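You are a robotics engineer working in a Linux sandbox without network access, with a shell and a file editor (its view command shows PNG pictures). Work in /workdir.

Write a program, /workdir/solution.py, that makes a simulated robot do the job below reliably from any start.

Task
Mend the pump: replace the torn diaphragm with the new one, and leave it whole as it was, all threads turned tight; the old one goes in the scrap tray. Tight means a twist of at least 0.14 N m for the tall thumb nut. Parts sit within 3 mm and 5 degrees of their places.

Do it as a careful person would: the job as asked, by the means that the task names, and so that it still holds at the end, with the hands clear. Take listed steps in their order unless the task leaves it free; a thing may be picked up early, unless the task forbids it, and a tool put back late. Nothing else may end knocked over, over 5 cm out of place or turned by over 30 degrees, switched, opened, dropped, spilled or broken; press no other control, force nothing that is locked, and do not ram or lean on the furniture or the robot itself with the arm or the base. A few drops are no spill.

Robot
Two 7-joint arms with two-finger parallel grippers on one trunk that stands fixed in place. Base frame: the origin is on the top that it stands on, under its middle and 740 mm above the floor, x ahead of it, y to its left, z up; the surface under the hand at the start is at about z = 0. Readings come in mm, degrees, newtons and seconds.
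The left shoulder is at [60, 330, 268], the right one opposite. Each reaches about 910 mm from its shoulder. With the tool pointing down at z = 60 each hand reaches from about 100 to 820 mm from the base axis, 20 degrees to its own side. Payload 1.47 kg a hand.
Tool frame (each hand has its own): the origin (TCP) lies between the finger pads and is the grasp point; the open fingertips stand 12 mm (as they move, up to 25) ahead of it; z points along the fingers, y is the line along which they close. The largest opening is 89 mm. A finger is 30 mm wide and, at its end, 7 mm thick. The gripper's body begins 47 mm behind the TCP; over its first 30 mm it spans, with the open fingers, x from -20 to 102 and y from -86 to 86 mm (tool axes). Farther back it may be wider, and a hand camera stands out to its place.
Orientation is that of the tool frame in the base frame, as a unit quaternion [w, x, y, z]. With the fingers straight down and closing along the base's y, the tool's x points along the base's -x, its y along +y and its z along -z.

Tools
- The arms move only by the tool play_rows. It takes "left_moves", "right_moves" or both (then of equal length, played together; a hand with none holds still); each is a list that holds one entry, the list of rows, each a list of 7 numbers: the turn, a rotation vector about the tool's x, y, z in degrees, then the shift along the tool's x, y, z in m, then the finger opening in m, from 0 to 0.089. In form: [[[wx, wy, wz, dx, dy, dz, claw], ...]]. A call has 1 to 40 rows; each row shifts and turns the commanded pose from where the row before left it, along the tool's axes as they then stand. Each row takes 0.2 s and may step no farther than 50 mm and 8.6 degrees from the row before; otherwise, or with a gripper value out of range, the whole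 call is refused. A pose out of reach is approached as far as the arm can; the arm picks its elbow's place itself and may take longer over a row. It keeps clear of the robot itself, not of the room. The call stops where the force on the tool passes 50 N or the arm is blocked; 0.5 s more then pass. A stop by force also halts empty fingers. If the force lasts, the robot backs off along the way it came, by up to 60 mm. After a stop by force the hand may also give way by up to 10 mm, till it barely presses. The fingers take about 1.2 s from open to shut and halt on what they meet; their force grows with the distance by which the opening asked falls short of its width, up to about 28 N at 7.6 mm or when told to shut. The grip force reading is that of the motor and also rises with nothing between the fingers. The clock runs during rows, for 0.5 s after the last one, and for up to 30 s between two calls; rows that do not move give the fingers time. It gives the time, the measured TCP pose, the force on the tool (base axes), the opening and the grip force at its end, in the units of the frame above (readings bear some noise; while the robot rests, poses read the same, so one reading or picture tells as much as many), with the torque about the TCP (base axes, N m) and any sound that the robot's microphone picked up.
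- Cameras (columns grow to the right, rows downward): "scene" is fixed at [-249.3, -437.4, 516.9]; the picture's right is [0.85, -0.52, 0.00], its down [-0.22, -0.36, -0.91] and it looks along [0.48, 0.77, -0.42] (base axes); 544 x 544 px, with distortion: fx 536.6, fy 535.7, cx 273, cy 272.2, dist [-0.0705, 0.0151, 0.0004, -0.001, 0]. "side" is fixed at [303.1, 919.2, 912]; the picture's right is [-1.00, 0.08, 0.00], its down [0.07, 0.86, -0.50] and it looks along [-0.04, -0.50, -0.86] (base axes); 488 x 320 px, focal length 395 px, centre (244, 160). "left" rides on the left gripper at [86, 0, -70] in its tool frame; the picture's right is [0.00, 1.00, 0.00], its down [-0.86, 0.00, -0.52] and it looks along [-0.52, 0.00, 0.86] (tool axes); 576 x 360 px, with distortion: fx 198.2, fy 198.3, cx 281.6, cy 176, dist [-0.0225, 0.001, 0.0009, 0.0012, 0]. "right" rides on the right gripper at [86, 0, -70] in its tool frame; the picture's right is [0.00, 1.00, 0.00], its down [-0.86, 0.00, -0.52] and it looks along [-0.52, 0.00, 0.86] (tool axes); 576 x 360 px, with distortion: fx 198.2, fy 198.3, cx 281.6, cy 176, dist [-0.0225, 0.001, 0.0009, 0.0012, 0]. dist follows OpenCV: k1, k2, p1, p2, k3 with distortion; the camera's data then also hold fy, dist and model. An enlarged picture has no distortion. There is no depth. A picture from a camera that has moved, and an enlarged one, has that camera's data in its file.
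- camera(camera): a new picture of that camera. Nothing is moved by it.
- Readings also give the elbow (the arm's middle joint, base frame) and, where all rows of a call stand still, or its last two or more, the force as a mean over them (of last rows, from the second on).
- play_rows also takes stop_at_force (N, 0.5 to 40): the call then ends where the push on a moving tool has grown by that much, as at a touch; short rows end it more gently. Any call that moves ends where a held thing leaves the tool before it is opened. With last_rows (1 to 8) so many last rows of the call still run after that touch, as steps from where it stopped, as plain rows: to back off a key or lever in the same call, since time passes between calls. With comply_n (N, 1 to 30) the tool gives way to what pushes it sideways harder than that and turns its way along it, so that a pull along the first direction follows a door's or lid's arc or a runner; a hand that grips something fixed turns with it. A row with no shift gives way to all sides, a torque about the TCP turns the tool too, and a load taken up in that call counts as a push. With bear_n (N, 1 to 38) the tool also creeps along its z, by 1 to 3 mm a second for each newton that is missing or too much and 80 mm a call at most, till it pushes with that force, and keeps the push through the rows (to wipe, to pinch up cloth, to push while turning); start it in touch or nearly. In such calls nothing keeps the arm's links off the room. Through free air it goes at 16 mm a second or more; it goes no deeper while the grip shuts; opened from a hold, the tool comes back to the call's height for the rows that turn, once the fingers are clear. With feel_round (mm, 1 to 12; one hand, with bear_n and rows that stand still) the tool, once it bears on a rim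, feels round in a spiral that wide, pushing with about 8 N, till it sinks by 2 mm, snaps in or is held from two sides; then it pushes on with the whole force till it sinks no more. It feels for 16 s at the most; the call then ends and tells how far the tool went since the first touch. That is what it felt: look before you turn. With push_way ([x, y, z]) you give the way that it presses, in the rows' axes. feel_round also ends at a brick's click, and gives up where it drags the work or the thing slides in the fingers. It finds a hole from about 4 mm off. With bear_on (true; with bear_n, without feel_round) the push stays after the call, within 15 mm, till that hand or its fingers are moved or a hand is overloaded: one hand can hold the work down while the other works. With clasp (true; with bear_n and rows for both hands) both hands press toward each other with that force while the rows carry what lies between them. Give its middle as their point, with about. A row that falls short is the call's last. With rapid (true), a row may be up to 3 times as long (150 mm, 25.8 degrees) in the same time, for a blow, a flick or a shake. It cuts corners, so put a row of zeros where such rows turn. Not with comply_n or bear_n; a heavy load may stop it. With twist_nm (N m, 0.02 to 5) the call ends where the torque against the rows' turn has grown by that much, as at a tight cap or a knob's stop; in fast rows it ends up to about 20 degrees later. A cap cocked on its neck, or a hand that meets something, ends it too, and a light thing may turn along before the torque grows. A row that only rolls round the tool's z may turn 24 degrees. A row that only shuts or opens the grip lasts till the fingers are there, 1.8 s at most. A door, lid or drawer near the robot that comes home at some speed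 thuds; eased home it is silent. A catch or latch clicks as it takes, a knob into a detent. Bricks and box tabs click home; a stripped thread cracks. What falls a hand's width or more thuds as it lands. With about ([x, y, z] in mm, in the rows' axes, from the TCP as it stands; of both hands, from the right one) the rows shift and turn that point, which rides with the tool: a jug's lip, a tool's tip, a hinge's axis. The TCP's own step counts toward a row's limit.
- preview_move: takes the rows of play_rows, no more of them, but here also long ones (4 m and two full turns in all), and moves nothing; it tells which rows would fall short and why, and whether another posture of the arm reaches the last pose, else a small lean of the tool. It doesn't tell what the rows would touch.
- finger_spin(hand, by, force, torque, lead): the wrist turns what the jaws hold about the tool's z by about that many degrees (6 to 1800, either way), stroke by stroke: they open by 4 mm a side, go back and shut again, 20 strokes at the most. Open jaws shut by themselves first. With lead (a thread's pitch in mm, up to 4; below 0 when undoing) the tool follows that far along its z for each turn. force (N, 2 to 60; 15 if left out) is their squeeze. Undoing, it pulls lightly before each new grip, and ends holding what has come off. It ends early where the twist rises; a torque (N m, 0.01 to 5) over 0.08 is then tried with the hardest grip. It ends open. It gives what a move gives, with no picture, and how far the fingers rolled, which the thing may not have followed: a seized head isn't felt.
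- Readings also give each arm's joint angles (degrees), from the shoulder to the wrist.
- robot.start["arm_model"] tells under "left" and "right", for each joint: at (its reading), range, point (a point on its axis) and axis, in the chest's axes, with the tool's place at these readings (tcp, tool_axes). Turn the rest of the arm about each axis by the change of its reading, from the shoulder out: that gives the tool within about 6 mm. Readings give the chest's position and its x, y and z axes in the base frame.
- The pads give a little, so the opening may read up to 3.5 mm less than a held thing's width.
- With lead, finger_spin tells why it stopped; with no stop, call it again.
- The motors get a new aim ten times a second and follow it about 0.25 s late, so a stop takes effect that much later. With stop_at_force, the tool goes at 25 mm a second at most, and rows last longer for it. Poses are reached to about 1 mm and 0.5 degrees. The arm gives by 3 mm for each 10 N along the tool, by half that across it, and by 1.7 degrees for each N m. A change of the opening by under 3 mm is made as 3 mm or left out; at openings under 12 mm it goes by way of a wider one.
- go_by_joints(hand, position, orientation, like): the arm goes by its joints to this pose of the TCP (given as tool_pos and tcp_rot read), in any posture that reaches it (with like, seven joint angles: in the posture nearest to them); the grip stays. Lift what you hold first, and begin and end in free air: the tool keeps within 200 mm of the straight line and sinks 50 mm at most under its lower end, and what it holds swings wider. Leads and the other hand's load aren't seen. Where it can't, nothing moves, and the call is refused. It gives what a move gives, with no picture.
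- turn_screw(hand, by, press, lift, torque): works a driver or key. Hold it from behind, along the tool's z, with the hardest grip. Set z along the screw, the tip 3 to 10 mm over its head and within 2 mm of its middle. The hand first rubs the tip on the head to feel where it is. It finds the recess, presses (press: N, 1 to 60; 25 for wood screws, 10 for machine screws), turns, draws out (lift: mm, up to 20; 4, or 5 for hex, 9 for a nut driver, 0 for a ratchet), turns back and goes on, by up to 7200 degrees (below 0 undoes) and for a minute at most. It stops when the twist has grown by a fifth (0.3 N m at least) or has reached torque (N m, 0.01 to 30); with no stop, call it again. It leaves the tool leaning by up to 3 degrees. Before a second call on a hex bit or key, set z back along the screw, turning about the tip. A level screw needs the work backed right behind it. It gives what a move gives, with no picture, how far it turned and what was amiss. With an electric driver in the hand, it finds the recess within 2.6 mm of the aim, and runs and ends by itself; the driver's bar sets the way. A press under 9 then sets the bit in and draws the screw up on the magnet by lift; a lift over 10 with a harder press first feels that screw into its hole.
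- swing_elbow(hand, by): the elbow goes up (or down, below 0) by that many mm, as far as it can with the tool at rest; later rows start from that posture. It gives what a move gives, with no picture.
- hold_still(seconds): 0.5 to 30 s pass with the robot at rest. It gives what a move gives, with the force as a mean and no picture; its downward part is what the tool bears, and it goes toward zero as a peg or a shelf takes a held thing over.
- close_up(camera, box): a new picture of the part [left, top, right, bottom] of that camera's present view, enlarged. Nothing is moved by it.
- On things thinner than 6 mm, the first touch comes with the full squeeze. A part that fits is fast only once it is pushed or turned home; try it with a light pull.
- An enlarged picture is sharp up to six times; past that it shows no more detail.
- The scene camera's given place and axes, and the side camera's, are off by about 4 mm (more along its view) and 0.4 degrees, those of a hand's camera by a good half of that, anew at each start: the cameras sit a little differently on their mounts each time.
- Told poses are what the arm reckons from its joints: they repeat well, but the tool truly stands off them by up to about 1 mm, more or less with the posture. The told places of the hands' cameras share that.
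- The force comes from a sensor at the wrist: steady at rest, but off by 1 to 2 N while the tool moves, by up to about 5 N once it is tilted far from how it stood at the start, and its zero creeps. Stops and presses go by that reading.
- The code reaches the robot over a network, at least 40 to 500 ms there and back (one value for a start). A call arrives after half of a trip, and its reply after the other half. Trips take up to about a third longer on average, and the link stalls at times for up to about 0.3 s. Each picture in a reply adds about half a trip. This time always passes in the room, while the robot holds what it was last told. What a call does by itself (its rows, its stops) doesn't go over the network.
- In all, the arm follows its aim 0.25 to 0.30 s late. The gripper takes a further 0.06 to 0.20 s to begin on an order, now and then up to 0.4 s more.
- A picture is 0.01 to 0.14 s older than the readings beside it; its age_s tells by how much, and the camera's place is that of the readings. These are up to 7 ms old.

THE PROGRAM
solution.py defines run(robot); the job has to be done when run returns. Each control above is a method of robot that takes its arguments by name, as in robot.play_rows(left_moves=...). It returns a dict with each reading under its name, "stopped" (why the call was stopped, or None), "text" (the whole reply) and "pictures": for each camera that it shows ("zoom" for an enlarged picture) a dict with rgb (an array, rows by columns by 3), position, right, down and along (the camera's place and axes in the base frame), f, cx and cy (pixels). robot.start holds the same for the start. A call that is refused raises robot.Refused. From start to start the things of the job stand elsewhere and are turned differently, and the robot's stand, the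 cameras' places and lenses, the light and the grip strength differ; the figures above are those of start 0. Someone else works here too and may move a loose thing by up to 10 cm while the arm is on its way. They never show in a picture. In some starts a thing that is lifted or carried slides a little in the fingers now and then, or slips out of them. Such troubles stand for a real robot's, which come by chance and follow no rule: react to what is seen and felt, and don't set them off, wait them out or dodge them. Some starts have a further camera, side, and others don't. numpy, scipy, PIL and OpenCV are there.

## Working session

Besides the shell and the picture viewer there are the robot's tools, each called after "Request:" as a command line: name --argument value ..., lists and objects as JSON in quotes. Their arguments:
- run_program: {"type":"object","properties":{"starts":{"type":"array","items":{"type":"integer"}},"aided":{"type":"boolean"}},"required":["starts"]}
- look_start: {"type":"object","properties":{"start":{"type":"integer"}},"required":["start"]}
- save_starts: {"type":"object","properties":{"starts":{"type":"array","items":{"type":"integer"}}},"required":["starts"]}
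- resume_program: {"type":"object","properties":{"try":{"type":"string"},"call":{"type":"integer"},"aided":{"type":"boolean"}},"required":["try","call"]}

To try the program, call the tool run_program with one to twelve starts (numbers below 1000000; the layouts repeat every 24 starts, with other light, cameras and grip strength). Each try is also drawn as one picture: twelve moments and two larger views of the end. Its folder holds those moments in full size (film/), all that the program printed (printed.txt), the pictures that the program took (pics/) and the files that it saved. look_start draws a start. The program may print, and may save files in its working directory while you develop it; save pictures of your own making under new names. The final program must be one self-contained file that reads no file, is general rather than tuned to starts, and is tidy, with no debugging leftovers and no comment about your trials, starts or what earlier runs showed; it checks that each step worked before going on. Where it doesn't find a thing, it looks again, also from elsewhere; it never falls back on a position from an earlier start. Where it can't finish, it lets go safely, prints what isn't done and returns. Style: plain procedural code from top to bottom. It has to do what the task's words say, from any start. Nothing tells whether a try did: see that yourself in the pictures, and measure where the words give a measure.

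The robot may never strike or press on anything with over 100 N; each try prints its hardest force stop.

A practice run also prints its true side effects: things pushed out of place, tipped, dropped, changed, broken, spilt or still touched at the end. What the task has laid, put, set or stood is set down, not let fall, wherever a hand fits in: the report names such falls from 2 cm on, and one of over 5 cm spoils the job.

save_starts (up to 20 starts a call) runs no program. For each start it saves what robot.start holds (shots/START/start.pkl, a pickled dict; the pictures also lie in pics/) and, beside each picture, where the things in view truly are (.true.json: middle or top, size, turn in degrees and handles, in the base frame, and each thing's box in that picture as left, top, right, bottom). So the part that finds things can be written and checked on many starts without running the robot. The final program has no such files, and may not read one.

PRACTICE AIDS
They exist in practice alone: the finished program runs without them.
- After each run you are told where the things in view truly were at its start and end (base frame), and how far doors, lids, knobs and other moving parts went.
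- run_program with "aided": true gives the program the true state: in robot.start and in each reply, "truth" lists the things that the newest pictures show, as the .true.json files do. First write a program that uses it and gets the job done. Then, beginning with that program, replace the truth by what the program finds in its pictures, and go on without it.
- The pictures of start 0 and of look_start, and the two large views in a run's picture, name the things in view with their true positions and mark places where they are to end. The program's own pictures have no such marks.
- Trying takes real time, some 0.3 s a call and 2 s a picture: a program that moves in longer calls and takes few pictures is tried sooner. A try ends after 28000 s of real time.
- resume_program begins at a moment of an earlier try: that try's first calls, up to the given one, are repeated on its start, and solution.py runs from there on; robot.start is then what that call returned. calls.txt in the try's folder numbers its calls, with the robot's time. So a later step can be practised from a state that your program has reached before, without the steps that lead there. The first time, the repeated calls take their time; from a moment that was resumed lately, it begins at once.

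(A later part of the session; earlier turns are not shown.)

```bash
cd /workdir && cat src/b_vision.py
```

```text
# ---------------------------------------------------------------- seeing

CAMERA_AT = np.array([86, 0, -70])
CAMERA_AXES = np.array([[0, 1, 0], [-0.856, 0, -0.517], [-0.517, 0, 0.856]])

# Brightness, redness, blueness and busyness as logarithms against the table's: (mean, spread).
PAINTS = {
    "table": ((0, 0, 0, 0), (0.25, 0.04, 0.04, 9)),
    "dark": ((-0.85, -0.04, 0.11, 1), (0.35, 0.06, 0.07, 9)),
    "case": ((-0.15, -0.05, 0.09, 1), (0.3, 0.04, 0.05, 9)),
    "metal": ((0.2, -0.05, 0.1, 1), (0.35, 0.04, 0.045, 9)),
    "blue": ((-0.7, -0.27, 0.38, 1), (0.3, 0.1, 0.11, 9)),
    "red": ((-0.35, 0.87, 0, 1), (0.35, 0.25, 0.1, 9)),
    "brass": ((0.1, 0.1, -0.6, 1), (0.45, 0.12, 0.25, 9)),
    "wood": ((0.22, 0.05, -0.14, 1), (0.18, 0.04, 0.06, 9)),
    "worn": ((-0.3, 0.08, -0.03, 1), (0.3, 0.05, 0.06, 9)),
    "plain": ((0, 0, 0, -0.1), (9, 9, 9, 0.6)),
    "print": ((0.23, -0.03, 0.06, 1.5), (0.4, 0.06, 0.07, 0.55)),
}


def project(pic, points, mount=None):
    """Pixels of base-frame points. The mount is the camera's error: a shift and a turn in its own axes."""
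    mount = pic["mount"] if mount is None else mount
    seen = (points - pic["position"]) @ pic["axes"].T - mount[:3]
    seen = seen - np.cross(np.radians(mount[3:]), seen)
    depth = np.maximum(seen[..., 2], 1e-3)
    x, y = np.clip(seen[..., 0] / depth, -2.5, 2.5), np.clip(seen[..., 1] / depth, -2.5, 2.5)
    if pic.get("dist") is not None:
        k1, k2, p1, p2, k3 = pic["dist"]
        r2 = x * x + y * y
        gain = 1 + r2 * (k1 + r2 * (k2 + r2 * k3))
        x, y = x * gain + 2 * p1 * x * y + p2 * (r2 + 2 * x * x), y * gain + 2 * p2 * x * y + p1 * (r2 + 2 * y * y)
    return np.stack([pic["f"] * x + pic["cx"], pic.get("fy", pic["f"]) * y + pic["cy"]], -1)


def sample(image, pixels):
    return cv2.remap(image, pixels.astype(np.float32), None, cv2.INTER_LINEAR)


def level_grid(centre, reach, step, height):
    offsets = step * np.arange(-reach, reach + 1)
    x, y = np.meshgrid(centre[0] + offsets, centre[1] + offsets, indexing="ij")
    return np.stack([x, y, np.full(x.shape, height)], -1)


def hand_outline(opening):
    """Corners of the hand's convex pieces in the tool frame."""
    inner, tip = opening / 2, 24.5 - 12.5 * (opening / 89) ** 2.5
    pieces = [[(x, y, z) for x in (-38, 42) for y in (-64, 64) for z in (-68, -72)]]
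    for side in (-1, 1):
        for section in ([(inner, tip), (inner + 8, tip), (inner, tip - 45), (inner + 8, tip - 45)],
                        [(inner, tip - 19), (inner + 17, tip - 19), (inner, tip - 62), (inner + 19, tip - 62)],
                        [(inner, tip - 50), (inner + 26, tip - 45), (8, -72), (inner + 45, -72)]):
            pieces.append([(x, side * y, z) for x in (-17, 18) for y, z in section])
    return [np.array(piece, float) for piece in pieces]


def prepare(pic, mount, opening, tint=None, hiding=()):
    """A hand camera's picture with the hand masked out and its colours taken against the table's.

    The tint is the table's redness and blueness in this camera, where already known.
    """
    pic = dict(pic, mount=mount, position=np.array(pic["position"], float),
               axes=np.array([pic["right"], pic["down"], pic["along"]], float))
    own = [(piece - CAMERA_AT) @ CAMERA_AXES.T @ pic["axes"] + pic["position"] for piece in hand_outline(opening)]
    pic["clear"] = np.ones(pic["rgb"].shape[:2], np.float32)
    for piece in [*own, *hiding]:
        cv2.fillConvexPoly(pic["clear"], cv2.convexHull(project(pic, piece).astype(np.int32)), 0)
    pic["log"] = np.log(pic["rgb"].astype(np.float32) + 8)
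    smooth = cv2.GaussianBlur(pic["log"], (0, 0), 0.7)
    bright = smooth.mean(-1)
    busy = np.log(cv2.GaussianBlur(np.abs(bright - cv2.GaussianBlur(bright, (0, 0), 2)), (0, 0), 4) + 0.004)
    colour = np.dstack([bright, smooth[..., 0] - smooth[..., 1], smooth[..., 2] - smooth[..., 1], busy])
    pixels = project(pic, level_grid((150, 0), 70, 8, 0)[30:110])
    table = sample(colour, pixels)[sample(pic["clear"], pixels) > 0.99]
    if len(table) < 2000:
        table = colour[pic["clear"] > 0][::20]
    pic["table"] = np.median(table, 0)
    if tint is not None:
        alike = np.abs(table[:, 1:3] - tint).max(1) < 0.05
        pic["table"][1:3] = tint
        if alike.mean() > 0.04:
            pic["table"] = np.median(table[alike], 0)
    pic["colour"] = colour - pic["table"]
    return pic


def patches(solids, spacing):
    """Points on the top faces of a shape and on the table round it, as (point, paint)."""
    found = []
    for s in solids:
        reach = int((max(s.half_x, s.half_y) + s.radius) / spacing) + 1
        points = level_grid((s.x, s.y), reach, spacing, s.high).reshape(-1, 3)
        keep = side_gap(s, points) < -min(2, min(s.half_x, s.half_y) / 2 + s.radius / 2)
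        for other in solids[solids.index(s) + 1:]:
            keep &= (side_gap(other, points) > 1) | (other.high < s.high)
        found += [(point, s.paint) for point in points[keep] if s.paint]
    return found


def rims(solids, spacing):
    """Points on the sharp edges of a shape that no other piece covers, with their normals' bearings."""
    pairs = [outline(s, height, spacing) for s in solids if s.sharp for height in {s.low, s.high}]
    points, normals = np.vstack([p for p, _ in pairs]), np.concatenate([n for _, n in pairs])
    bare = gap(solids, points + np.column_stack([unit(normals), np.full(len(points), 0.5)])) > 0
    return points[bare], normals[bare]


def in_sight(solids, pose, points, eye):
    toward = to_local(pose, eye) - points
    toward /= np.linalg.norm(toward, axis=1, keepdims=True)
    return gap(solids, points[:, None] + np.geomspace(1.5, 120, 30)[:, None] * toward[:, None]).min(1) > -0.15


def paint_map(pics, paint, grid):
    """How well the pictures show a paint at the points of a grid, from -1 to 1."""
    mean, spread = PAINTS[paint]
    total, count = 0, 0
    for pic in pics:
        pixels = project(pic, grid)
        clear = sample(pic["clear"], pixels) > 0.99
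        miss = (((sample(pic["colour"], pixels) - np.float32(mean)) / np.float32(spread)) ** 2).sum(-1)
        total, count = total + clear * (1.4 * np.exp(-miss / 4) - 0.4), count + clear
    return total / np.maximum(count, min(len(pics), 2))


def edge_maps(pics, grid, step):
    """The cosine and the sine of twice the bearing of the edges that show on a grid."""
    maps = 0
    for pic in pics:
        pixels = project(pic, grid)
        blur = 0.5 * step * pic["f"] / np.linalg.norm(grid.mean((0, 1)) - pic["position"])
        view = cv2.GaussianBlur(sample(cv2.GaussianBlur(pic["log"], (0, 0), blur), pixels), (0, 0), 0.6)
        dx, dy = np.gradient(view, axis=(0, 1))
        clear = cv2.erode(sample(pic["clear"], pixels), np.ones((5, 5))) > 0.99
        strength = (dx * dx + dy * dy).sum(-1) + 0.004
        maps = maps + np.array([(dx * dx - dy * dy).sum(-1), 2 * (dx * dy).sum(-1)]) * clear / strength
    return maps / len(pics)


def search(pics, solids, guess, span, step, yaws, edges=True):
    """Scores of a shape on a grid of places round a guess, with the best yaw at each."""
    size = max(np.hypot(abs(s.x) + s.half_x, abs(s.y) + s.half_y) + s.radius for s in solids)
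    marks = patches(solids, max(size / 14, 2.5))
    if guess[2] + solids[0].low < 2:
        margin = 8 + 0.1 * size
        rim = solids[0]._replace(radius=max(s.radius for s in solids) + margin) if solids[0].radius else \
            solids[0]._replace(half_x=solids[0].half_x + margin, half_y=solids[0].half_y + margin)
        marks += [(point, "table") for point in outline(rim, 0, size / 4)[0]]
    pad, reach = int(1.2 * size / step + 12 / step) + 2, int(span / step)
    grids = {}

    def grid(height):
        return grids.setdefault(height, level_grid(guess, reach + pad, step, guess[2] + height))

    names = sorted({(paint, point[2]) for point, paint in marks})
    maps = [paint_map(pics, paint, grid(height)) for paint, height in names]
    points = np.array([point for point, _ in marks])
    layer = np.array([names.index((paint, point[2])) for point, paint in marks])
    paints = [paint for _, paint in marks]
    weight = np.array([paints.count(paint) ** -0.7 for paint in paints])
    weight /= weight.sum()
    normals = np.zeros(0)
    if edges:
        rim, normals = rims(solids, max(size / 20, 2.5))
        shown = np.any([in_sight(solids, guess, rim, pic["position"]) for pic in pics], 0) if np.ptp(yaws) < 45 \
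            else gap(solids, rim + [0, 0, 2]) > 0.5
        rim, normals = rim[shown], normals[shown]
        heights, index = np.unique(rim[:, 2], return_inverse=True)
        layer = np.concatenate([layer, len(maps) + 2 * index, len(maps) + 2 * index + 1])
        maps += [m for height in heights for m in edge_maps(pics, grid(height), step)]
        points = np.vstack([points, rim, rim])
    windows = np.lib.stride_tricks.sliding_window_view(np.float32(maps), (2 * reach + 1,) * 2, axis=(1, 2))
    scores, yaws = [], np.unique(yaws)
    for yaw in yaws:
        i, j = np.round(points @ spin(yaw).T / step).astype(int).T[:2] + pad
        weights = np.concatenate([weight, *(unit(2 * (normals + yaw)).T / max(len(normals), 1))])
        scores.append(np.tensordot(np.float32(weights), windows[layer, i, j], 1) / (1 + edges))
    places = level_grid(guess, reach, step, guess[2])
    return np.dstack([places, yaws[np.argmax(scores, 0)]]), np.max(scores, 0)


def best_of(poses, scores):
    return poses.reshape(-1, 4)[scores.argmax()], scores.max()


def match_edges(pic, solids, pose, reach):
    """For the shape's edges in sight: the points, their normals in the picture and the edges found along them."""
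    points, normals = rims(solids, 2)
    tangents = np.column_stack([unit(normals + 90), 0 * normals])
    for s in solids:
        if s.sharp and 0 < s.radius < 20:
            facing = bearing(to_local(pose, pic["position"])[:2] - [s.x, s.y])
            for side, z in itertools.product((-90, 90), np.arange(s.low + 2, s.high - 1, 3)):
                points = np.vstack([points, [*([s.x, s.y] + s.radius * unit(facing + side)), z]])
                tangents = np.vstack([tangents, [0, 0, 1]])
    shown = in_sight(solids, pose, points, pic["position"])
    points, tangents = points[shown], tangents[shown]
    pixels = project(pic, to_base(pose, points))
    along = project(pic, to_base(pose, points + tangents)) - pixels
    across = along[:, ::-1] * [1, -1] / np.maximum(np.linalg.norm(along, axis=1, keepdims=True), 1e-9)
    scale = pic["f"] / np.maximum((to_base(pose, points) - pic["position"]) @ pic["axes"][2], 1)
    offsets = np.linspace(-1, 1, 33) * np.maximum(reach * scale, 2.5)[:, None]
    line = pixels[:, None] + offsets[..., None] * across[:, None]
    smooth = cv2.GaussianBlur(np.sqrt(np.float32(pic["rgb"])), (0, 0), 1)
    slope = np.linalg.norm(sample(smooth, line + across[:, None]) - sample(smooth, line - across[:, None]), axis=-1)
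    peaks = (slope[:, 1:-1] >= slope[:, :-2]) & (slope[:, 1:-1] > slope[:, 2:])
    pick = (slope[:, 1:-1] * peaks * (1 - 0.6 * np.linspace(-1, 1, 33)[1:-1] ** 2)).argmax(1) + 1
    rows = np.arange(len(points))
    clear = sample(pic["clear"], line).min(1) > 0.99
    strength = np.minimum(slope[rows, pick] * peaks[rows, pick - 1], 1.5) / 1.5
    return points[clear], (across / scale[:, None])[clear], line[rows, pick][clear], strength[clear]


def refine(pics, solids, pose, slack=(9, 9, 0.5, 9), mount_slack=0):
    """Fit a shape to the edges in the pictures: its pose, the camera's mount and the share of edges that fit."""
    first = np.concatenate([pose, pics[0]["mount"]])
    slack = np.concatenate([slack, mount_slack * np.repeat([1, 0.1], 3)])
    free, values = slack > 0, first.copy()

    def misses(values):
        return [((project(pic, to_base(values[:4], points), values[4:]) - found) * across).sum(1)
                for pic, (points, across, found, _) in zip(pics, matches)]

    def costs(part):
        values[free] = part
        miss = np.concatenate(misses(values)) / (0.2 * reach)
        fit = np.sign(miss) * np.sqrt(np.log1p(miss ** 2)) * strength * 3 / reach / np.sqrt(len(miss) / len(pics) / 9)
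        return np.concatenate([fit, (part - first[free]) / slack[free]])

    for reach in (3, 2.5, 2, 1.5, 1.2):
        matches = [match_edges(dict(pic, mount=values[4:]), solids, values[:4], reach) for pic in pics]
        strength = np.concatenate([match[3] for match in matches])
        if len(strength) < 12:
            return pose, first[4:], 0
        values[free] = least_squares(costs, values[free], max_nfev=12).x
    good = (np.abs(np.concatenate(misses(values))) < 0.6) & (strength > 0.2)
    return values[:4], values[4:], good.mean()


def locate(pics, solids, guess, span, turn):
    """Look for a shape within a span and a turn of a guess: its pose and a score from about 0 to 0.8."""
    size = max(abs(s.x) + s.half_x + s.radius for s in solids)
    step = np.clip(size / 25, 1.5, 3)
    pose, _ = best_of(*search(pics, solids, guess, span, step, guess[3] + np.arange(-turn, turn + 1, 5)))
    pose, score = best_of(*search(pics, solids, pose, 2 * step, 1, pose[3] + np.arange(-6, 7, 1.5) * (turn > 0)))
    return refine(pics, solids, pose, (3, 3, 0.5, 3 * (turn > 0)))[0], score
```

```bash
cd /workdir && cat src/c_motion.py
```

```text
# ---------------------------------------------------------------- moving

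BASES = {"left": np.array([60, 330]), "right": np.array([60, -330])}
TRUNK = [disc(45, 0, 60, None, (-30, 0)), block(120, 50, 0, 125, None, (-10, 0)),
         *[disc(26, z, z + 60, None, (14 - 0.21 * z, 0)) for z in range(120, 780, 60)],
         *[disc(radius, 0, top, None, at) for at in BASES.values() for radius, top in ((66, 15), (40, 330))]]
ROLLS = np.arange(-150, 151, 15)


class Unfinished(Exception):
    """A step that can't be done."""


def call(bot, tool, **arguments):
    reply = getattr(bot.robot, tool)(**arguments)
    if "left_tool_pos" in reply:
        bot.reply = reply
    return reply


def reading(bot, name):
    return np.array(bot.reply[f"{bot.hand}_{name}"], float)


def measured(bot):
    return reading(bot, "tool_pos"), Rotation.from_quat(np.roll(reading(bot, "tcp_rot"), -1)).as_matrix()


def tool_axes(pose):
    return spin(pose[3]) @ Rotation.from_euler("y", pose[4], degrees=True).as_matrix() @ np.diag([1, -1, -1])


def here(bot):
    place, axes = bot.aim
    return np.array([*place, bearing(axes[:, 1]) + 90, np.degrees(np.arctan2(-axes[2, 0], -axes[2, 2]))])


def above(pose, height):
    return pose + np.array([0, 0, height, 0, 0])


def after_row(aim, row):
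    return aim[0] + aim[1] @ row[3:6] * 1000, aim[1] @ Rotation.from_rotvec(row[:3], degrees=True).as_matrix()


def rows_through(bot, poses):
    rows, aim = [], bot.aim
    for pose in poses:
        turn = Rotation.from_matrix(aim[1].T @ tool_axes(pose)).as_rotvec(degrees=True)
        shift = aim[1].T @ (pose[:3] - aim[0]) / 1000
        rows.append([*turn.round(1).tolist(), *shift.round(4).tolist(), bot.opening / 1000])
        aim = after_row(aim, rows[-1])
    return rows


def play(bot, rows, **options):
    """Play rows and keep track of the commanded pose. Gives the reason if they were stopped."""
    for first in range(0, len(rows), 40):
        stopped = call(bot, "play_rows", **{f"{bot.hand}_moves": [rows[first:first + 40]]}, **options)["stopped"]
        for row in rows[first:first + 40]:
            bot.aim = after_row(bot.aim, row)
        place, axes = measured(bot)
        off = Rotation.from_matrix(axes.T @ bot.aim[1]).magnitude()
        if stopped or np.linalg.norm(place - bot.aim[0]) > 4 or off > np.radians(2):
            bot.aim = place, axes
        if stopped:
            return stopped
    return None


def set_jaws(bot, opening):
    if opening != bot.opening:
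        bot.opening = opening
        play(bot, [[0] * 6 + [opening / 1000]])


def effort(poses, step):
    """The rows needed from the first pose to each of the others."""
    change = np.diff(poses, axis=0)
    rows = np.maximum(np.linalg.norm(change[:, :3], axis=1) / step, np.linalg.norm(change[:, 3:], axis=1) / 7.8)
    return np.concatenate([[0], np.cumsum(rows + 1e-6)])


def paced(poses, step):
    rows = effort(poses, step)
    times = np.linspace(0, rows[-1], int(rows[-1]) + 2)[1:]
    return list(np.array([np.interp(times, rows, column) for column in np.transpose(poses)]).T)


def move(bot, pose, step=25, **options):
    start = here(bot)
    start[3] = pose[3] + wrap(start[3] - pose[3])
    return play(bot, rows_through(bot, paced([start, pose], step)), **options)


def lower(bot, pose, force=4):
    """Go straight to a pose over or under the hand, slowly, up to a touch. Gives the height reached."""
    stopped = move(bot, pose, 4, stop_at_force=force)
    height = reading(bot, "tool_pos")[2]
    if stopped and "row's line" in stopped:
        bot.aim = np.array([*pose[:2], height]), tool_axes(pose)
    return height


def by_joints(bot, goal):
    """Go by the joints to a polar pose, with the arm in one upright plane."""
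    pose, side = unpolar(bot, goal), 1 if bot.hand == "left" else -1
    like = reading(bot, "joint angles") * [0, 1, 0, 1, 0, 1, 0] + side * np.array([-goal[0], 0, 0, 0, 0, 0, goal[3]])
    try:
        call(bot, "go_by_joints", hand=bot.hand, position=pose[:3].tolist(), like=like.tolist(),
             orientation=np.roll(Rotation.from_matrix(tool_axes(pose)).as_quat(), 1).tolist())
    except bot.robot.Refused:
        return False
    bot.aim = measured(bot)
    return True


def raise_elbow(bot):
    """Rolling the hand lets the elbow drift to the side: bring it back to the top."""
    across = unit(polar(bot, here(bot))[0] + 90)
    if abs((reading(bot, "elbow")[:2] - BASES[bot.hand]) @ across) > 70:
        call(bot, "swing_elbow", hand=bot.hand, by=250)
        bot.aim = measured(bot)


def rows_in_reach(bot, rows):
    """How many of the rows the arm can play without meeting its limits or the robot."""
    text = call(bot, "preview_move", **{f"{bot.hand}_moves": [rows]})["text"]
    short = re.search(r"short.*?row (\d+)", text, re.S)
    return int(short[1]) - 1 if short else len(rows)


def polar(bot, poses):
    """Hand poses as [bearing, distance, z, roll, lean] about the arm's base; at no roll the camera is outermost."""
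    offset = poses[..., :2] - BASES[bot.hand]
    return np.stack([bearing(offset), np.linalg.norm(offset, axis=-1), poses[..., 2],
                     wrap(poses[..., 3] - bearing(offset)), poses[..., 4]], -1)


def unpolar(bot, poses):
    xy = BASES[bot.hand] + poses[..., 1:2] * unit(poses[..., 0])
    return np.concatenate([xy, poses[..., 2:3], poses[..., :1] + poses[..., 3:4], poses[..., 4:]], -1)


def polar_here(bot):
    now = polar(bot, here(bot))
    wrist = reading(bot, "joint angles")[6] * (1 if bot.hand == "left" else -1)
    now[3] = wrist + wrap(now[3] - wrist)
    return now


def rolled(bot, point, lean=0):
    """Hand poses at a point, at all the rolls that the wrist allows."""
    return [np.array([*point, bearing(point[:2] - BASES[bot.hand]) + roll, lean]) for roll in ROLLS]


def hand_balls(bot):
    """Balls [x, y, z, radius] round the hand and its load, with z up from the TCP."""
    half = (PARTS[bot.held].width if bot.held else bot.opening) / 2
    balls = [(x, side * y, z, radius) for side in (-1, 1) for x, y, z, radius in (
        (-8, half + 2, -16, 8), (8, half + 2, -16, 8), (0, half + 5, 8, 17), (0, half + 18, 45, 26),
        (0, 25, 100, 45), (0, 25, 150, 45), (78, 18, 76, 30))]
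    balls += [(-35, 0, 115, 35), (45, 0, 130, 40), (0, 0, 205, 48), (0, 0, 260, 52), (0, 0, 300, 48)]
    if bot.held:
        part = PARTS[bot.held]
        reach = max(np.hypot(s.x, s.y) + s.radius for s in part.shape)
        balls += [(*(max(reach - 10, 0) * unit(angle)), 10 - part.grip, 10) for angle in range(0, 360, 36)]
    return np.array(balls, float)


def clearance(bot, poses, skip=()):
    """The least room that the hand, its load and the forearm have at each pose; below zero where out of reach."""
    x, y, z, radii = hand_balls(bot).T
    (cos, sin), (upright, leaning) = (np.moveaxis(unit(poses[..., k, None]), -1, 0) for k in (3, 4))
    x, z = x * upright + z * leaning, z * upright - x * leaning
    centres = poses[..., None, :3] + np.stack([x * cos - y * sin, x * sin + y * cos, z], -1)
    flange = poses[..., :3] + 247 * np.concatenate([leaning * cos, leaning * sin, upright], -1)
    outward = unit(bearing(flange[..., :2] - BASES[bot.hand]))
    out, up = np.linalg.norm(flange[..., :2] - BASES[bot.hand], axis=-1) - 76, flange[..., 2] - 268
    stretch = np.hypot(out, up)
    elbow = 298 * unit(np.degrees(np.arctan2(up, out) + np.arccos(np.clip(
        (stretch ** 2 + 298 ** 2 - 351 ** 2) / (2 * 298 * stretch), -1, 1))))
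    arm = elbow[..., None, :] + np.linspace(0, 1, 6)[:, None] * (np.stack([out, up], -1) - elbow)[..., None, :]
    arm = np.concatenate([BASES[bot.hand] + arm[..., :1] * outward[..., None, :], arm[..., 1:] + 268], -1)
    other = "right" if bot.hand == "left" else "left"
    *at, height = bot.reply[f"{other}_tool_pos"]
    idle = [disc(70, 150, 1000, None, BASES[other]), disc(100, height - 20, 1000, None, at)]
    room = np.minimum((gap(TRUNK + idle, centres) - radii).min(-1), gap(TRUNK[:-4] + idle, arm).min(-1) - 45)
    room = np.minimum(room, (centres[..., 2] - radii)[..., radii > 20].min(-1))
    for name, pose in bot.at.items():
        if name not in skip and name != bot.held:
            room = np.minimum(room, (gap(SHAPES[name], to_local(pose, centres)) - radii).min(-1) - 5)
    return np.where((139 < stretch) & (stretch < 635), room, -100)


def best_heights(bot, track, start, goal):
    """The cheapest heights along a level track: few steps, room to spare, and a load kept low."""
    floor = 25 + (PARTS[bot.held].grip if bot.held else 30)
    levels = np.unique([start, goal, *np.arange(floor, 400, 30)])
    poses = np.repeat(track[:, None], len(levels), 1)
    poses[..., 2] = levels
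    room = np.where(levels < floor, -100, clearance(bot, poses))
    for end, height in ((0, start), (-1, goal)):
        straight_up = (levels >= height) & (levels <= height + 60)
        room[end, straight_up] = np.maximum(room[end, straight_up], 1)
    toll = 2 * np.maximum(25 - room, 0) + (0.2 if bot.held else 0.002) * levels
    climb = np.abs(levels[:, None] - levels)
    costs, steps = np.where(levels == start, 0, np.inf), []
    for free, price in zip(room > 0, toll):
        blocked = np.cumsum(~free)
        open_way = (blocked[:, None] == blocked) & free[:, None] & free
        total = costs[:, None] + np.where(open_way, climb + 50 * (climb > 0) + np.maximum(price[:, None], price), np.inf)
        steps.append(total.argmin(0))
        costs = total.min(0)
    chosen = [np.flatnonzero(levels == goal)[0]]
    for step in steps[::-1]:
        chosen.append(step[chosen[-1]])
    return costs[chosen[0]], levels[chosen[::-1]]


def routes(bot, goal):
    """Clear ways to a pose round the arm's base, the best first, each a list of level and upright legs."""
    start, end, found = polar_here(bot), polar(bot, goal), []
    share = np.linspace(0, 1, 41)
    detours = [(None, 1), *[(via, 0.3) for via in (185, 250, 330, 430)], *[(via, 0.025) for via in (165, 205, 260)]]
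    for (distance, ramp), roll in itertools.product(detours, (None, -90, -40, 40, 90)):
        track = start + share[:, None] * (end - start)
        track[:, 2] = 0
        for k, via, part in ((1, distance, ramp), (3, roll, 0.3)):
            if via is not None:
                track[:, k] += np.minimum(np.minimum(share, 1 - share) / part, 1) * (via - track[:, k])
        track = unpolar(bot, track)
        length = 40 * effort(track, 40)[-1]
        if found and length > min(cost for cost, _ in found) + 150:
            continue
        track = np.array([track[0], *paced(track, 25)])
        cost, heights = best_heights(bot, track, start[2], end[2])
        legs = [[above(track[0], heights[0])]]
        for pose, old, new in zip(track, heights, heights[1:]):
            legs[-1].append(above(pose, old))
            if new != old:
                legs += [[above(pose, old), above(pose, new)], [above(pose, new)]]
        if cost < np.inf:
            found.append((cost + length, [leg for leg in legs if effort([leg[0], *leg], 1)[-1] > 0.05]))
    return [legs for _, legs in sorted(found, key=lambda route: route[0])]


def approach(bot, goals, hover=0, skip=(), prices=0):
    """Go over the handiest of the goals that the hand can get down to. Gives that goal, or None."""
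    raise_elbow(bot)
    goals = np.array(goals)
    room = np.minimum(clearance(bot, goals, skip), clearance(bot, above(goals, hover)))
    rolls = polar(bot, goals)[:, 3]
    costs = prices + 0.3 * np.abs(rolls - polar_here(bot)[3]) + np.maximum(np.abs(rolls) - 110, 0) \
        + 3 * np.maximum(25 - room, 0)
    costs[(room <= 0) | (np.abs(rolls) > 160)] = np.inf
    for _ in range(min(np.isfinite(costs).sum(), 16)):
        goal = goals[costs.argmin()]
        costs[costs.argmin()] = np.inf
        costs += 60 * (np.linalg.norm(goals[:, :3] - goal[:3], axis=1) < 80)
        for legs in routes(bot, above(goal, hover))[:4]:
            poses = [pose for leg in legs for pose in [*paced(leg, 32 if bot.held else 42), leg[-1]]]
            outline_poses = [*poses[::len(poses) // 38 + 1], above(goal, hover), goal]
            reached = rows_in_reach(bot, rows_through(bot, outline_poses))
            if reached == len(outline_poses):
                return None if poses and play(bot, rows_through(bot, poses)) else goal
            if reached >= len(outline_poses) - 3:
                break
    return None
```

```bash
cd /workdir && cat src/d_job.py
```

```text
# ---------------------------------------------------------------- finding the things

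def photograph(bot, point=None, size=0, hiding=()):
    """A picture by the working hand's camera: all of its view, or the part within size of a point."""
    if point is None:
        pic = call(bot, "camera", camera=bot.hand)["pictures"][bot.hand]
    else:
        (place, axes), lens = measured(bot), bot.robot.start["pictures"][bot.hand]
        lens = dict(lens, position=place + axes @ CAMERA_AT, axes=CAMERA_AXES @ axes.T, mount=np.zeros(6))
        frame = np.array(lens["rgb"].shape[1::-1])
        zoom = np.clip(2 * size * lens["f"] / np.linalg.norm(point[:3] - lens["position"]) / frame[1], 1 / 6, 0.85)
        half = zoom * frame / 2
        middle = np.clip(project(lens, point[:3]), half, frame - half)
        pic = call(bot, "close_up", camera=bot.hand, box=[*map(float, middle - half), *map(float, middle + half)])
        pic = pic["pictures"]["zoom"]
    return prepare(pic, bot.mount[bot.hand], max(reading(bot, "gripper_width"), 0), bot.tint.get(bot.hand), hiding)


def take_hand(bot, hand):
    bot.hand = hand
    bot.aim, bot.opening = measured(bot), float(np.clip(reading(bot, "gripper_width"), 0, 89))


def survey(bot):
    """Raise the hand where it stands and look all round."""
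    pose = here(bot)
    pose[2] = 470
    move(bot, pose, 40)
    pose, views = polar_here(bot), []
    for roll in np.sign(pose[3]) * np.array([135, 45, -45, -135]):
        by_joints(bot, np.array([*pose[:3], roll, 0]))
        views.append(photograph(bot))
    bot.tint[bot.hand] = np.median([view["table"][1:3] for view in views], 0)
    bot.views += views


def stand_aside(bot):
    """Draw the hand in over its own base, out of the other's way."""
    outward, _, _, roll, _ = polar_here(bot)
    if not by_joints(bot, np.array([outward, 150, 540, roll, 0])):
        raise Unfinished(f"the {bot.hand} arm finds no way aside")


def pump_shape(bot):
    return PUMP + [s for name, seat in bot.fitted.items() for s in shifted(SHAPES[name], *seat)]


def set_pump(bot, pose):
    bot.at["pump"] = pose
    for name, seat in bot.fitted.items():
        bot.at[name] = np.array([*to_base(pose, seat), pose[3]])


def spot_in_views(bot, solids, step, turn):
    """The likeliest place of a shape on the table in the wide views, and its score."""
    yaws = np.arange(0, 360, turn)
    poses, scores = search(bot.views, solids, np.array([*bot.table[:2], 0, 0]), 780, step, yaws, edges=False)
    scores[side_gap(TABLE[0], to_local(bot.table, poses[..., :3])) > 0] = -1
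    return best_of(poses, scores)


def find_things(bot):
    """Note where the large things stand. Gives the names of those that the views don't show clearly."""
    bot.table, _ = best_of(*search(bot.views, TABLE, np.array([50, 0, 0, 0]), 500, 10, np.arange(0, 180, 1.5)))
    missing = []
    for name, solids, step, least in (("pump", pump_shape(bot), 10, 0.2), ("tray", TRAY, 10, 0.25),
                                      ("board", BOARD + shifted(NEW, 0, 0, 18), 7, 0.2), ("leaflet", LEAFLET, 14, 0.33)):
        pose, score = spot_in_views(bot, solids, step, 8)
        if name == "leaflet":
            pose, score = best_of(*search(bot.views, solids, pose, 60, 4, pose[3] + np.arange(-12, 13, 1.5)))
        if score > least or name != "leaflet":
            bot.at[name] = pose
        if score < least:
            missing.append(name)
    set_pump(bot, bot.at["pump"])
    bot.at["new diaphragm"] = bot.at["board"] + [0, 0, 18, 0]
    return missing


def viewpoints(bot, point, heights=(150, 200, 110)):
    """Hand poses from which the camera looks down on a point, with a price for the poorer ones."""
    goals, prices = [], []
    for (rank, height), back, yaw in itertools.product(enumerate(heights), (40, 0, -60), range(0, 360, 20)):
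        goals.append([*(point[:2] - back * unit(yaw)), point[2] + height, yaw, 0])
        prices.append(25 * rank + 0.4 * abs(back - 40))
    return np.array(goals), np.array(prices)


def view_from_above(bot, point, heights=(150, 200, 110), shun=None):
    """Bring the camera over a point; with shun, at a yaw well away from those."""
    goals, prices = viewpoints(bot, point, heights)
    if shun:
        prices = prices + 3 * np.maximum(100 - np.abs(wrap(goals[:, 3, None] - shun)).min(1), 0)
    return approach(bot, goals, prices=prices) is not None


def pump_top(bot):
    return to_base(bot.at["pump"], [0, 0, 130])


def look_for_pump(bot, span=110, turn=40):
    """Find the pump near where it was, from above and if need be from other sides."""
    yaws = []
    for _ in range(4):
        view_from_above(bot, pump_top(bot), (190, 140, 240), yaws)
        yaws.append(here(bot)[3])
        pose, score = locate([photograph(bot, pump_top(bot), 150)], pump_shape(bot), bot.at["pump"], span, turn)
        if score > 0.3:
            return set_pump(bot, pose)
        span, turn = 160, 180
    raise Unfinished("the pump isn't found")


def check_pump(bot, hiding=()):
    """Measure the pump's place anew from where the hand is. False if it isn't seen where it was."""
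    bot.picture = photograph(bot, pump_top(bot) + [0, 0, 15], 75, hiding)
    pose, _, share = refine([bot.picture], pump_shape(bot), bot.at["pump"], (1.5, 1.5, 0.5, 0.7))
    if share > 0.55:
        set_pump(bot, pose)
    return share > 0.55


def calibrate(bot):
    """Work out how the camera sits on the hand, from views of the pump at several yaws."""
    pics, yaws = [], []
    for height in (190, 120, 120, 120):
        if pics:
            view_from_above(bot, pump_top(bot), (height, height + 50), yaws[1:] or yaws)
        pics.append(photograph(bot, pump_top(bot), 80))
        bot.views.append(photograph(bot))
        yaws.append(here(bot)[3])
    pose, mount, share = refine(pics, pump_shape(bot), bot.at["pump"], mount_slack=2.5)
    pose, mount, share = refine([dict(pic, mount=mount) for pic in pics], pump_shape(bot), pose, mount_slack=2.5)
    if share < 0.55:
        raise Unfinished("the pump doesn't look as it should")
    bot.mount[bot.hand] = mount
    set_pump(bot, pose)


def on_seat(bot, name, rise=0):
    """Whether the last picture of the pump shows a part in its place, or that much over it."""
    part = PARTS[name]
    seat = np.array([*to_base(bot.at["pump"], np.add(part.seat, [0, 0, rise])), bot.at["pump"][3]])
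    pose, score = locate([bot.picture], part.shape, seat, 6, 0 if part.yaws is None else 5)
    return score > 0.5 and np.linalg.norm(pose[:2] - seat[:2]) < 2.2 and abs(wrap(pose[3] - seat[3])) < 4


def see_part(bot, name, size, span):
    """Look for a loose part near where it was, from where the hand is."""
    part, guess = PARTS[name], bot.at[name]
    pic = photograph(bot, guess[:3] + [0, 0, 10], size)
    pose, score = locate([pic], part.shape, guess, span, 0 if part.yaws is None else 20 if span < 30 else 180)
    others = [bot.at[other][:2] for other in PARTS if other != name and other in bot.at and other not in bot.fitted]
    if score < 0.45 or any(np.linalg.norm(pose[:2] - other) < 15 for other in others):
        return False
    bot.at[name] = pose
    return True


def look_for_part(bot, name):
    """Find a loose part that isn't where it was, from several sides."""
    yaws = []
    for size in (130, 200, 260, 260):
        view_from_above(bot, bot.at[name][:3], (170, 220, 120), yaws)
        yaws.append(here(bot)[3])
        if see_part(bot, name, size, size):
            return
    raise Unfinished(f"the {name} isn't found")


# ---------------------------------------------------------------- handling the parts

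def holding(bot):
    if bot.held and reading(bot, "gripper_width") < 0.6 * PARTS[bot.held].width:
        bot.at[bot.held] = np.array([*here(bot)[:2], 0, here(bot)[3]])
        bot.astray.add(bot.held)
        bot.held = None
    return bot.held is not None


def grips(bot, name):
    """The hand poses that grip a part where it is."""
    part, pose = PARTS[name], bot.at[name]
    point = pose[:3] + [0, 0, part.grip]
    yaws = part.pump_yaws if name in bot.fitted else part.yaws
    return rolled(bot, point) if yaws is None else [np.array([*point, pose[3] + yaw, 0]) for yaw in yaws]


def seat_grips(bot, name, yaws):
    part, pump = PARTS[name], bot.at["pump"]
    return np.array([[*to_base(pump, np.add(part.seat, [0, 0, part.grip])), pump[3] + yaw, 0] for yaw in yaws])


def pump_names(bot):
    return ["pump", *bot.fitted]


def reach_for(bot, name, goals_of, hover, prices=0):
    """Go over a part and look at it once more from there. Gives the hand's pose for the grip."""
    for _ in range(5):
        if name in bot.astray:
            look_for_part(bot, name)
            bot.astray.discard(name)
        skip = pump_names(bot) if name in bot.fitted else [name, "board", "tray"]
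        goal = approach(bot, goals_of(), hover, skip, prices)
        if goal is None:
            raise Unfinished(f"the hand can't get at the {name}")
        before = bot.at[name]
        if check_pump(bot) if name in bot.fitted else see_part(bot, name, 65, 12):
            turn = wrap(bot.at[name][3] - before[3])
            return goal + [*(bot.at[name] - before)[:2], 0, turn, 0]
        if name in bot.fitted:
            look_for_pump(bot)
        else:
            bot.astray.add(name)
    raise Unfinished(f"the {name} isn't seen clearly enough to take it")


def grasp(bot, name):
    """Shut the jaws on a part. Gives the hand's pose there."""
    part, prices = PARTS[name], 0
    if part.yaws is not None and name not in bot.fitted:
        there = seat_grips(bot, name, part.yaws)
        prices = 8 * np.maximum(20 - clearance(bot, there, pump_names(bot)), 0) \
            + 8 * np.maximum(np.abs(polar(bot, there)[:, 3]) - 120, 0)
    for _ in range(4):
        set_jaws(bot, part.opening)
        hover = 40 if name in NUTS and name in bot.fitted else 70 if name in bot.fitted else 55
        goal = reach_for(bot, name, lambda: grips(bot, name), hover, prices)
        move(bot, above(goal, max(hover - 15, 35)))
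        if lower(bot, goal, 5) < goal[2] + 2.5:
            set_jaws(bot, 0)
            if abs(reading(bot, "gripper_width") - part.width) < 3:
                return goal
            set_jaws(bot, part.opening)
        move(bot, above(goal, hover))
    raise Unfinished(f"the jaws get no hold on the {name}")


def lift(bot, name, goal):
    """Lift a gripped part straight up till it is clear."""
    bot.held, bot.held_yaw = name, goal[3] - bot.at[name][3]
    height = STUD_TOP + 14 - bot.at[name][2] if name in bot.fitted else 30
    bot.fitted.pop(name, None)
    move(bot, above(goal, height), 10)
    return holding(bot)


def free_spots(bot, name):
    """Hand poses that set a part down on the bare table near the pump, and their prices."""
    part, pump = PARTS[name], bot.at["pump"]
    reach = max(np.hypot(s.x, s.y) + s.radius for s in part.shape)
    grid = level_grid(pump, 40, 12, 0)
    bare = np.max([paint_map([view], "table", grid) for view in bot.views], 0)
    bare = cv2.erode(cv2.blur(np.float32(bare), (2, 2)), np.ones((2 * int(reach / 12) + 3,) * 2))
    room = np.minimum(gap(TRUNK, grid + [0, 0, 5]), -side_gap(TABLE[0], to_local(bot.table, grid)) - 30)
    for other, pose in bot.at.items():
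        if other != name:
            room = np.minimum(room, np.min([side_gap(s, to_local(pose, grid)) for s in SHAPES[other]], 0))
    distance = np.linalg.norm(grid[..., :2] - BASES[bot.hand], axis=-1)
    price = np.linalg.norm(grid - pump[:3], axis=-1) + 200 * np.maximum(0.6 - bare, 0) \
        + 2 * np.maximum(reach + 60 - room, 0) + 1.5 * np.maximum(290 - distance, 0)
    price[(room < reach + 32) | (distance < 230) | (distance > 600)] = np.inf
    goals, prices = [], []
    while price.min() < np.inf and len(goals) < 1000:
        spot = grid.reshape(-1, 3)[price.argmin()]
        goals += rolled(bot, spot + [0, 0, part.grip])[3:-3:2]
        prices += [price.min()] * (len(goals) - len(prices))
        price[np.linalg.norm(grid - spot, axis=-1) < 35] = np.inf
    return np.array(goals), np.array(prices)


def let_go(bot, rise):
    """Open the jaws on a part that stands, note where that is, and rise."""
    name, pose = bot.held, here(bot)
    set_jaws(bot, PARTS[name].opening)
    bot.held = None
    move(bot, above(pose, rise), 15)
    return pose


def set_down(bot, goal):
    """Lower the held part till it stands, near the goal's height, and leave it there."""
    name = bot.held
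    move(bot, above(goal, 20))
    if holding(bot):
        lower(bot, above(goal, -4))
    if not holding(bot):
        return False
    pose = let_go(bot, 55)
    bot.at[name] = np.array([*pose[:2], goal[2] - PARTS[name].grip, pose[3] - bot.held_yaw])
    if not see_part(bot, name, 65, 12):
        bot.astray.add(name)
    return name not in bot.astray


def park(bot, spots=None):
    """Put the held part on the table."""
    goals, prices = spots or free_spots(bot, bot.held)
    goal = approach(bot, goals, 30, prices=prices)
    if goal is None and holding(bot):
        raise Unfinished(f"there is no place to put the {bot.held}")
    return holding(bot) and set_down(bot, goal)


def held_pose(bot, pic):
    """How the held part sits in the jaws: its pose against the hand's, and whether that is clearly seen."""
    part, hand = PARTS[bot.held], here(bot)
    hand[:3] = reading(bot, "tool_pos")
    slack = (0.2, 0.2, 3, 0) if part.yaws is None else (2, 2, 3, 2)
    fits = [refine([pic], part.shape, np.array([*hand[:2], hand[2] - part.grip - slide, hand[3] - bot.held_yaw]), slack)
            for slide in (0, 4, 8, 12)]
    pose, _, share = max(fits, key=lambda fit: fit[2])
    return pose - hand[:4], share > 0.5


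def load_outline(bot):
    """Points round the held part, as it hides what lies behind it."""
    hand, part = here(bot), PARTS[bot.held]
    rim = part.shape[0]._replace(radius=max(s.radius for s in part.shape) + 2)
    return [np.vstack([outline(rim, z - part.grip, 8)[0] for z in (-4, part.shape[-1].high)]) + hand[:3]]


def insert(bot, name, rise=0):
    """Put the held part in its place on the pump, or that much over it, feeling for the studs if it lands on them."""
    part = PARTS[name]
    seat_height = part.seat[2] + rise
    hover = STUD_TOP + 20 - part.seat[2]
    for _ in range(3):
        yaws = part.pump_yaws if part.yaws is None else [bot.held_yaw]
        goal = approach(bot, above(seat_grips(bot, name, yaws), rise), hover - rise, pump_names(bot))
        if not holding(bot) or goal is None:
            return False
        yaw = goal[3] - bot.at["pump"][3]
        if check_pump(bot, load_outline(bot)):
            break
        look_for_pump(bot)
    else:
        return False
    goal = above(seat_grips(bot, name, [yaw])[0], rise)
    if "diaphragm" not in name:
        offset, clear = held_pose(bot, photograph(bot, here(bot)[:3] - [0, 0, 20], 60 if part.yaws else 30))
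        if clear:
            goal[:3] -= offset[:3] + [0, 0, part.grip]
            goal[3] -= wrap(offset[3] + bot.held_yaw)
    move(bot, above(goal, STUD_TOP + 12 - seat_height), 8)
    for force in (4, 8, 12):
        short = lower(bot, above(goal, -3), force) - goal[2] if holding(bot) else np.inf
        if holding(bot) and abs(short + seat_height - STUD_TOP) < 3.5:
            play(bot, [[0] * 7] * 2, bear_n=5 if name in NUTS else 8, feel_round=4)
            bot.aim = measured(bot)
            goal[[0, 1, 3]] = here(bot)[[0, 1, 3]]
            short = here(bot)[2] - goal[2]
        if not holding(bot) or short < 3.5:
            break
    if holding(bot) and short >= 3.5:
        move(bot, above(goal, hover - rise), 10)
        return False
    if holding(bot):
        let_go(bot, 45 if name in NUTS else 70)
    bot.fitted[name] = (*part.seat[:2], seat_height)
    set_pump(bot, bot.at["pump"])
    return True


# ---------------------------------------------------------------- the thumb nuts

LOOSE = 6
TURN_GRIP = 39.5


def turning_grips(bot, name):
    return rolled(bot, bot.at[name][:3] + [0, 0, TURN_GRIP])


def straddle(bot, name, direction):
    """Set the open jaws about a nut's head, wound back for a stroke. Gives the angle that a stroke may turn."""
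    set_jaws(bot, 32)
    for _ in range(3):
        goal = reach_for(bot, name, lambda: turning_grips(bot, name), 30)
        move(bot, above(goal, 18))
        if lower(bot, goal, 5) < goal[2] + 2:
            break
        move(bot, above(goal, 30))
    else:
        raise Unfinished(f"the jaws don't get round the {name}")
    free = {}
    for way in (-1, 1):
        poses = goal + np.outer(way * np.arange(8, 300, 8), [0, 0, 0, 1, 0])
        rolls = polar_here(bot)[3] + poses[:, 3] - goal[3]
        clear = np.cumprod((clearance(bot, poses, pump_names(bot)) > -12) & (np.abs(rolls) < 150)).sum()
        reached = rows_in_reach(bot, rows_through(bot, poses[:clear])) if clear else 0
        free[way] = 8 * (reached if reached == clear else max(reached - 1, 0))
    stroke = min(free[-1] + free[1], 240)
    if stroke < 16:
        raise Unfinished(f"there is no room to turn the {name}")
    back = np.clip(stroke / 2 + direction * polar_here(bot)[3], stroke - free[direction], free[-direction])
    play(bot, roll_rows(-direction * back, 32))
    return stroke


def roll_rows(angle, opening, rise=0, step=24):
    """Rows that turn the hand anticlockwise as seen from above while it rises."""
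    count = max(int(np.ceil(abs(angle) / step)), 1)
    turns, rises = (np.diff(np.linspace(0, total, count + 1).round(1)) for total in (angle, rise))
    return [[0, 0, -turn, 0, 0, -up / 1000, opening / 1000] for turn, up in zip(turns.tolist(), rises.tolist())]


def stroke_rows(angle):
    """Grip a nut, turn it along its thread of 1 mm pitch, let go and turn back."""
    return [[0] * 7, *roll_rows(angle, 0, angle / 360), [0] * 6 + [0.032], *roll_rows(-angle, 32)]


def remove_nut(bot, name):
    turns = LOOSE + 0.6
    for _ in range(5):
        stroke = straddle(bot, name, 1)
        count = int(np.ceil(360 * turns / stroke))
        for k in range(count):
            rows = stroke_rows(stroke)
            play(bot, rows if k < count - 1 else rows[:len(rows) // 2 + 1])
        move(bot, above(here(bot), 26))
        bot.fitted[name] = np.add(PARTS[name].seat, [0, 0, LOOSE])
        set_pump(bot, bot.at["pump"])
        spots = free_spots(bot, name)
        goal = grasp(bot, name)
        if lower(bot, above(goal, 9), 5) > goal[2] + 7:
            return lift(bot, name, goal) and park(bot, spots)
        move(bot, goal, 4)
        set_jaws(bot, 32)
        move(bot, above(goal, 40))
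        bot.fitted[name] = np.add(PARTS[name].seat, [0, 0, 2])
        set_pump(bot, bot.at["pump"])
        turns = 2.5
    raise Unfinished(f"the {name} doesn't come off its stud")


def tighten(bot):
    """Turn a seated nut on slowly till the jaws nearly slip. Gives the twist that was reached, in N m."""
    for wanted in (0.2, 0.17, 0.15):
        start = here(bot)
        stopped = play(bot, [[0] * 7, *roll_rows(-min(bot.stroke, 48), 0, step=2)], twist_nm=wanted)
        bot.opening = 0
        set_jaws(bot, 32)
        move(bot, start)
        if stopped and "torque" in stopped:
            return wanted
    return 0


def fasten_nut(bot, name):
    """Run a nut down its stud and turn it tight."""
    bot.stroke = straddle(bot, name, -1)
    start, turned = here(bot), 0
    while turned < 360 * (LOOSE + 5):
        stopped = play(bot, stroke_rows(-bot.stroke), twist_nm=0.1)
        turned += bot.stroke
        start[2] = max(start[2] - bot.stroke / 360, PARTS[name].seat[2] + TURN_GRIP)
        if stopped:
            bot.opening = 0
            set_jaws(bot, 32)
            play(bot, roll_rows((start[3] - here(bot)[3] + 20) % 360 - 20, 32))
        if stopped or abs(here(bot)[2] - start[2]) > 0.3:
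            move(bot, start)
        if stopped and tighten(bot):
            break
    move(bot, above(start, 50))
    bot.fitted[name] = PARTS[name].seat
    set_pump(bot, bot.at["pump"])
    return turned < 360 * (LOOSE + 5) and check_pump(bot) and on_seat(bot, name)


# ---------------------------------------------------------------- the job

def get_ready(bot):
    """Find the things, pick the arm that is nearer to the pump and put the other out of the way."""
    for hand in BASES:
        take_hand(bot, hand)
        survey(bot)
    missing = find_things(bot)
    near, far = sorted(BASES, key=lambda hand: np.linalg.norm(BASES[hand] - bot.at["pump"][:2]))
    take_hand(bot, far)
    stand_aside(bot)
    take_hand(bot, near)
    look_for_pump(bot)
    calibrate(bot)
    look_for_part(bot, "new diaphragm")


def take_off(bot, name):
    if name in NUTS:
        remove_nut(bot, name)
    else:
        spots = free_spots(bot, name)
        if lift(bot, name, grasp(bot, name)):
            park(bot, spots)
    if name in bot.astray:
        look_for_part(bot, name)
        bot.astray.discard(name)


def tray_goals(bot):
    places = [to_base(bot.at["tray"], [x, y, 4 + PARTS["torn diaphragm"].grip])
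              for x, y in ((0, 0), (-18, -10), (-18, 10), (18, -10), (18, 10))]
    goals = np.array([pose for place in places for lean in (0, 6, 12, 18) for pose in rolled(bot, place, lean)])
    return goals, 2 * np.linalg.norm(goals[:, :3] - places[0], axis=1) + 10 * goals[:, 4]


def scrap(bot, name):
    for _ in range(5):
        if not lift(bot, name, grasp(bot, name)):
            continue
        for _ in range(3):
            goals, prices = tray_goals(bot)
            goal = approach(bot, goals, 55, ["tray"], prices)
            if goal is None or not holding(bot):
                break
            before = bot.at["tray"]
            pose, score = locate([photograph(bot, hiding=load_outline(bot))], TRAY, before, 130, 90)
            if score > 0.25:
                bot.at["tray"] = pose
                if np.linalg.norm(pose[:2] - before[:2]) < 12:
                    if set_down(bot, goal):
                        return
                    break
        if holding(bot):
            raise Unfinished("the hand can't get at the scrap tray")
    raise Unfinished(f"the {name} doesn't stay in the jaws")


def put_on(bot, name):
    rise = LOOSE if name in NUTS else 0
    for _ in range(6):
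        if lift(bot, name, grasp(bot, name)) and insert(bot, name, rise):
            if not check_pump(bot):
                look_for_pump(bot)
                check_pump(bot)
            if on_seat(bot, name, rise):
                bot.astray.discard(name)
                if name in NUTS and not fasten_nut(bot, name):
                    raise Unfinished(f"the {name} doesn't turn tight")
                return
            del bot.fitted[name]
            bot.at[name][2] = 0
            bot.astray.add(name)
        elif holding(bot):
            park(bot)
    raise Unfinished(f"the {name} doesn't go into its place")


def leave_off(bot):
    """Put down what the hand holds and take the hand clear."""
    if holding(bot):
        try:
            park(bot)
        except Unfinished:
            lower(bot, above(here(bot), -here(bot)[2]))
            let_go(bot, 55)
    if "pump" in bot.at:
        view_from_above(bot, pump_top(bot), (200, 150))


def run(robot):
    bot = SimpleNamespace(robot=robot, reply=robot.start, views=[], tint={}, at={}, held=None, astray=set(),
                          mount={hand: np.zeros(6) for hand in BASES},
                          fitted={name: part.seat for name, part in PARTS.items() if name != "new diaphragm"})
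    steps = [*[(take_off, name, "take off") for name in (*NUTS, "pump head", "valve plate")],
             (scrap, "torn diaphragm", "scrap"),
             *[(put_on, name, "fit") for name in ("new diaphragm", "valve plate", "pump head", *NUTS)]]
    try:
        get_ready(bot)
        while steps:
            steps[0][0](bot, steps[0][1])
            steps.pop(0)
        print("The pump is mended and the torn diaphragm lies in the scrap tray.")
    except (Unfinished, robot.Refused) as reason:
        print(f"Stopped: {reason}. Not done:", ", ".join(f"{verb} the {name}" for _, name, verb in steps))
    leave_off(bot)
```

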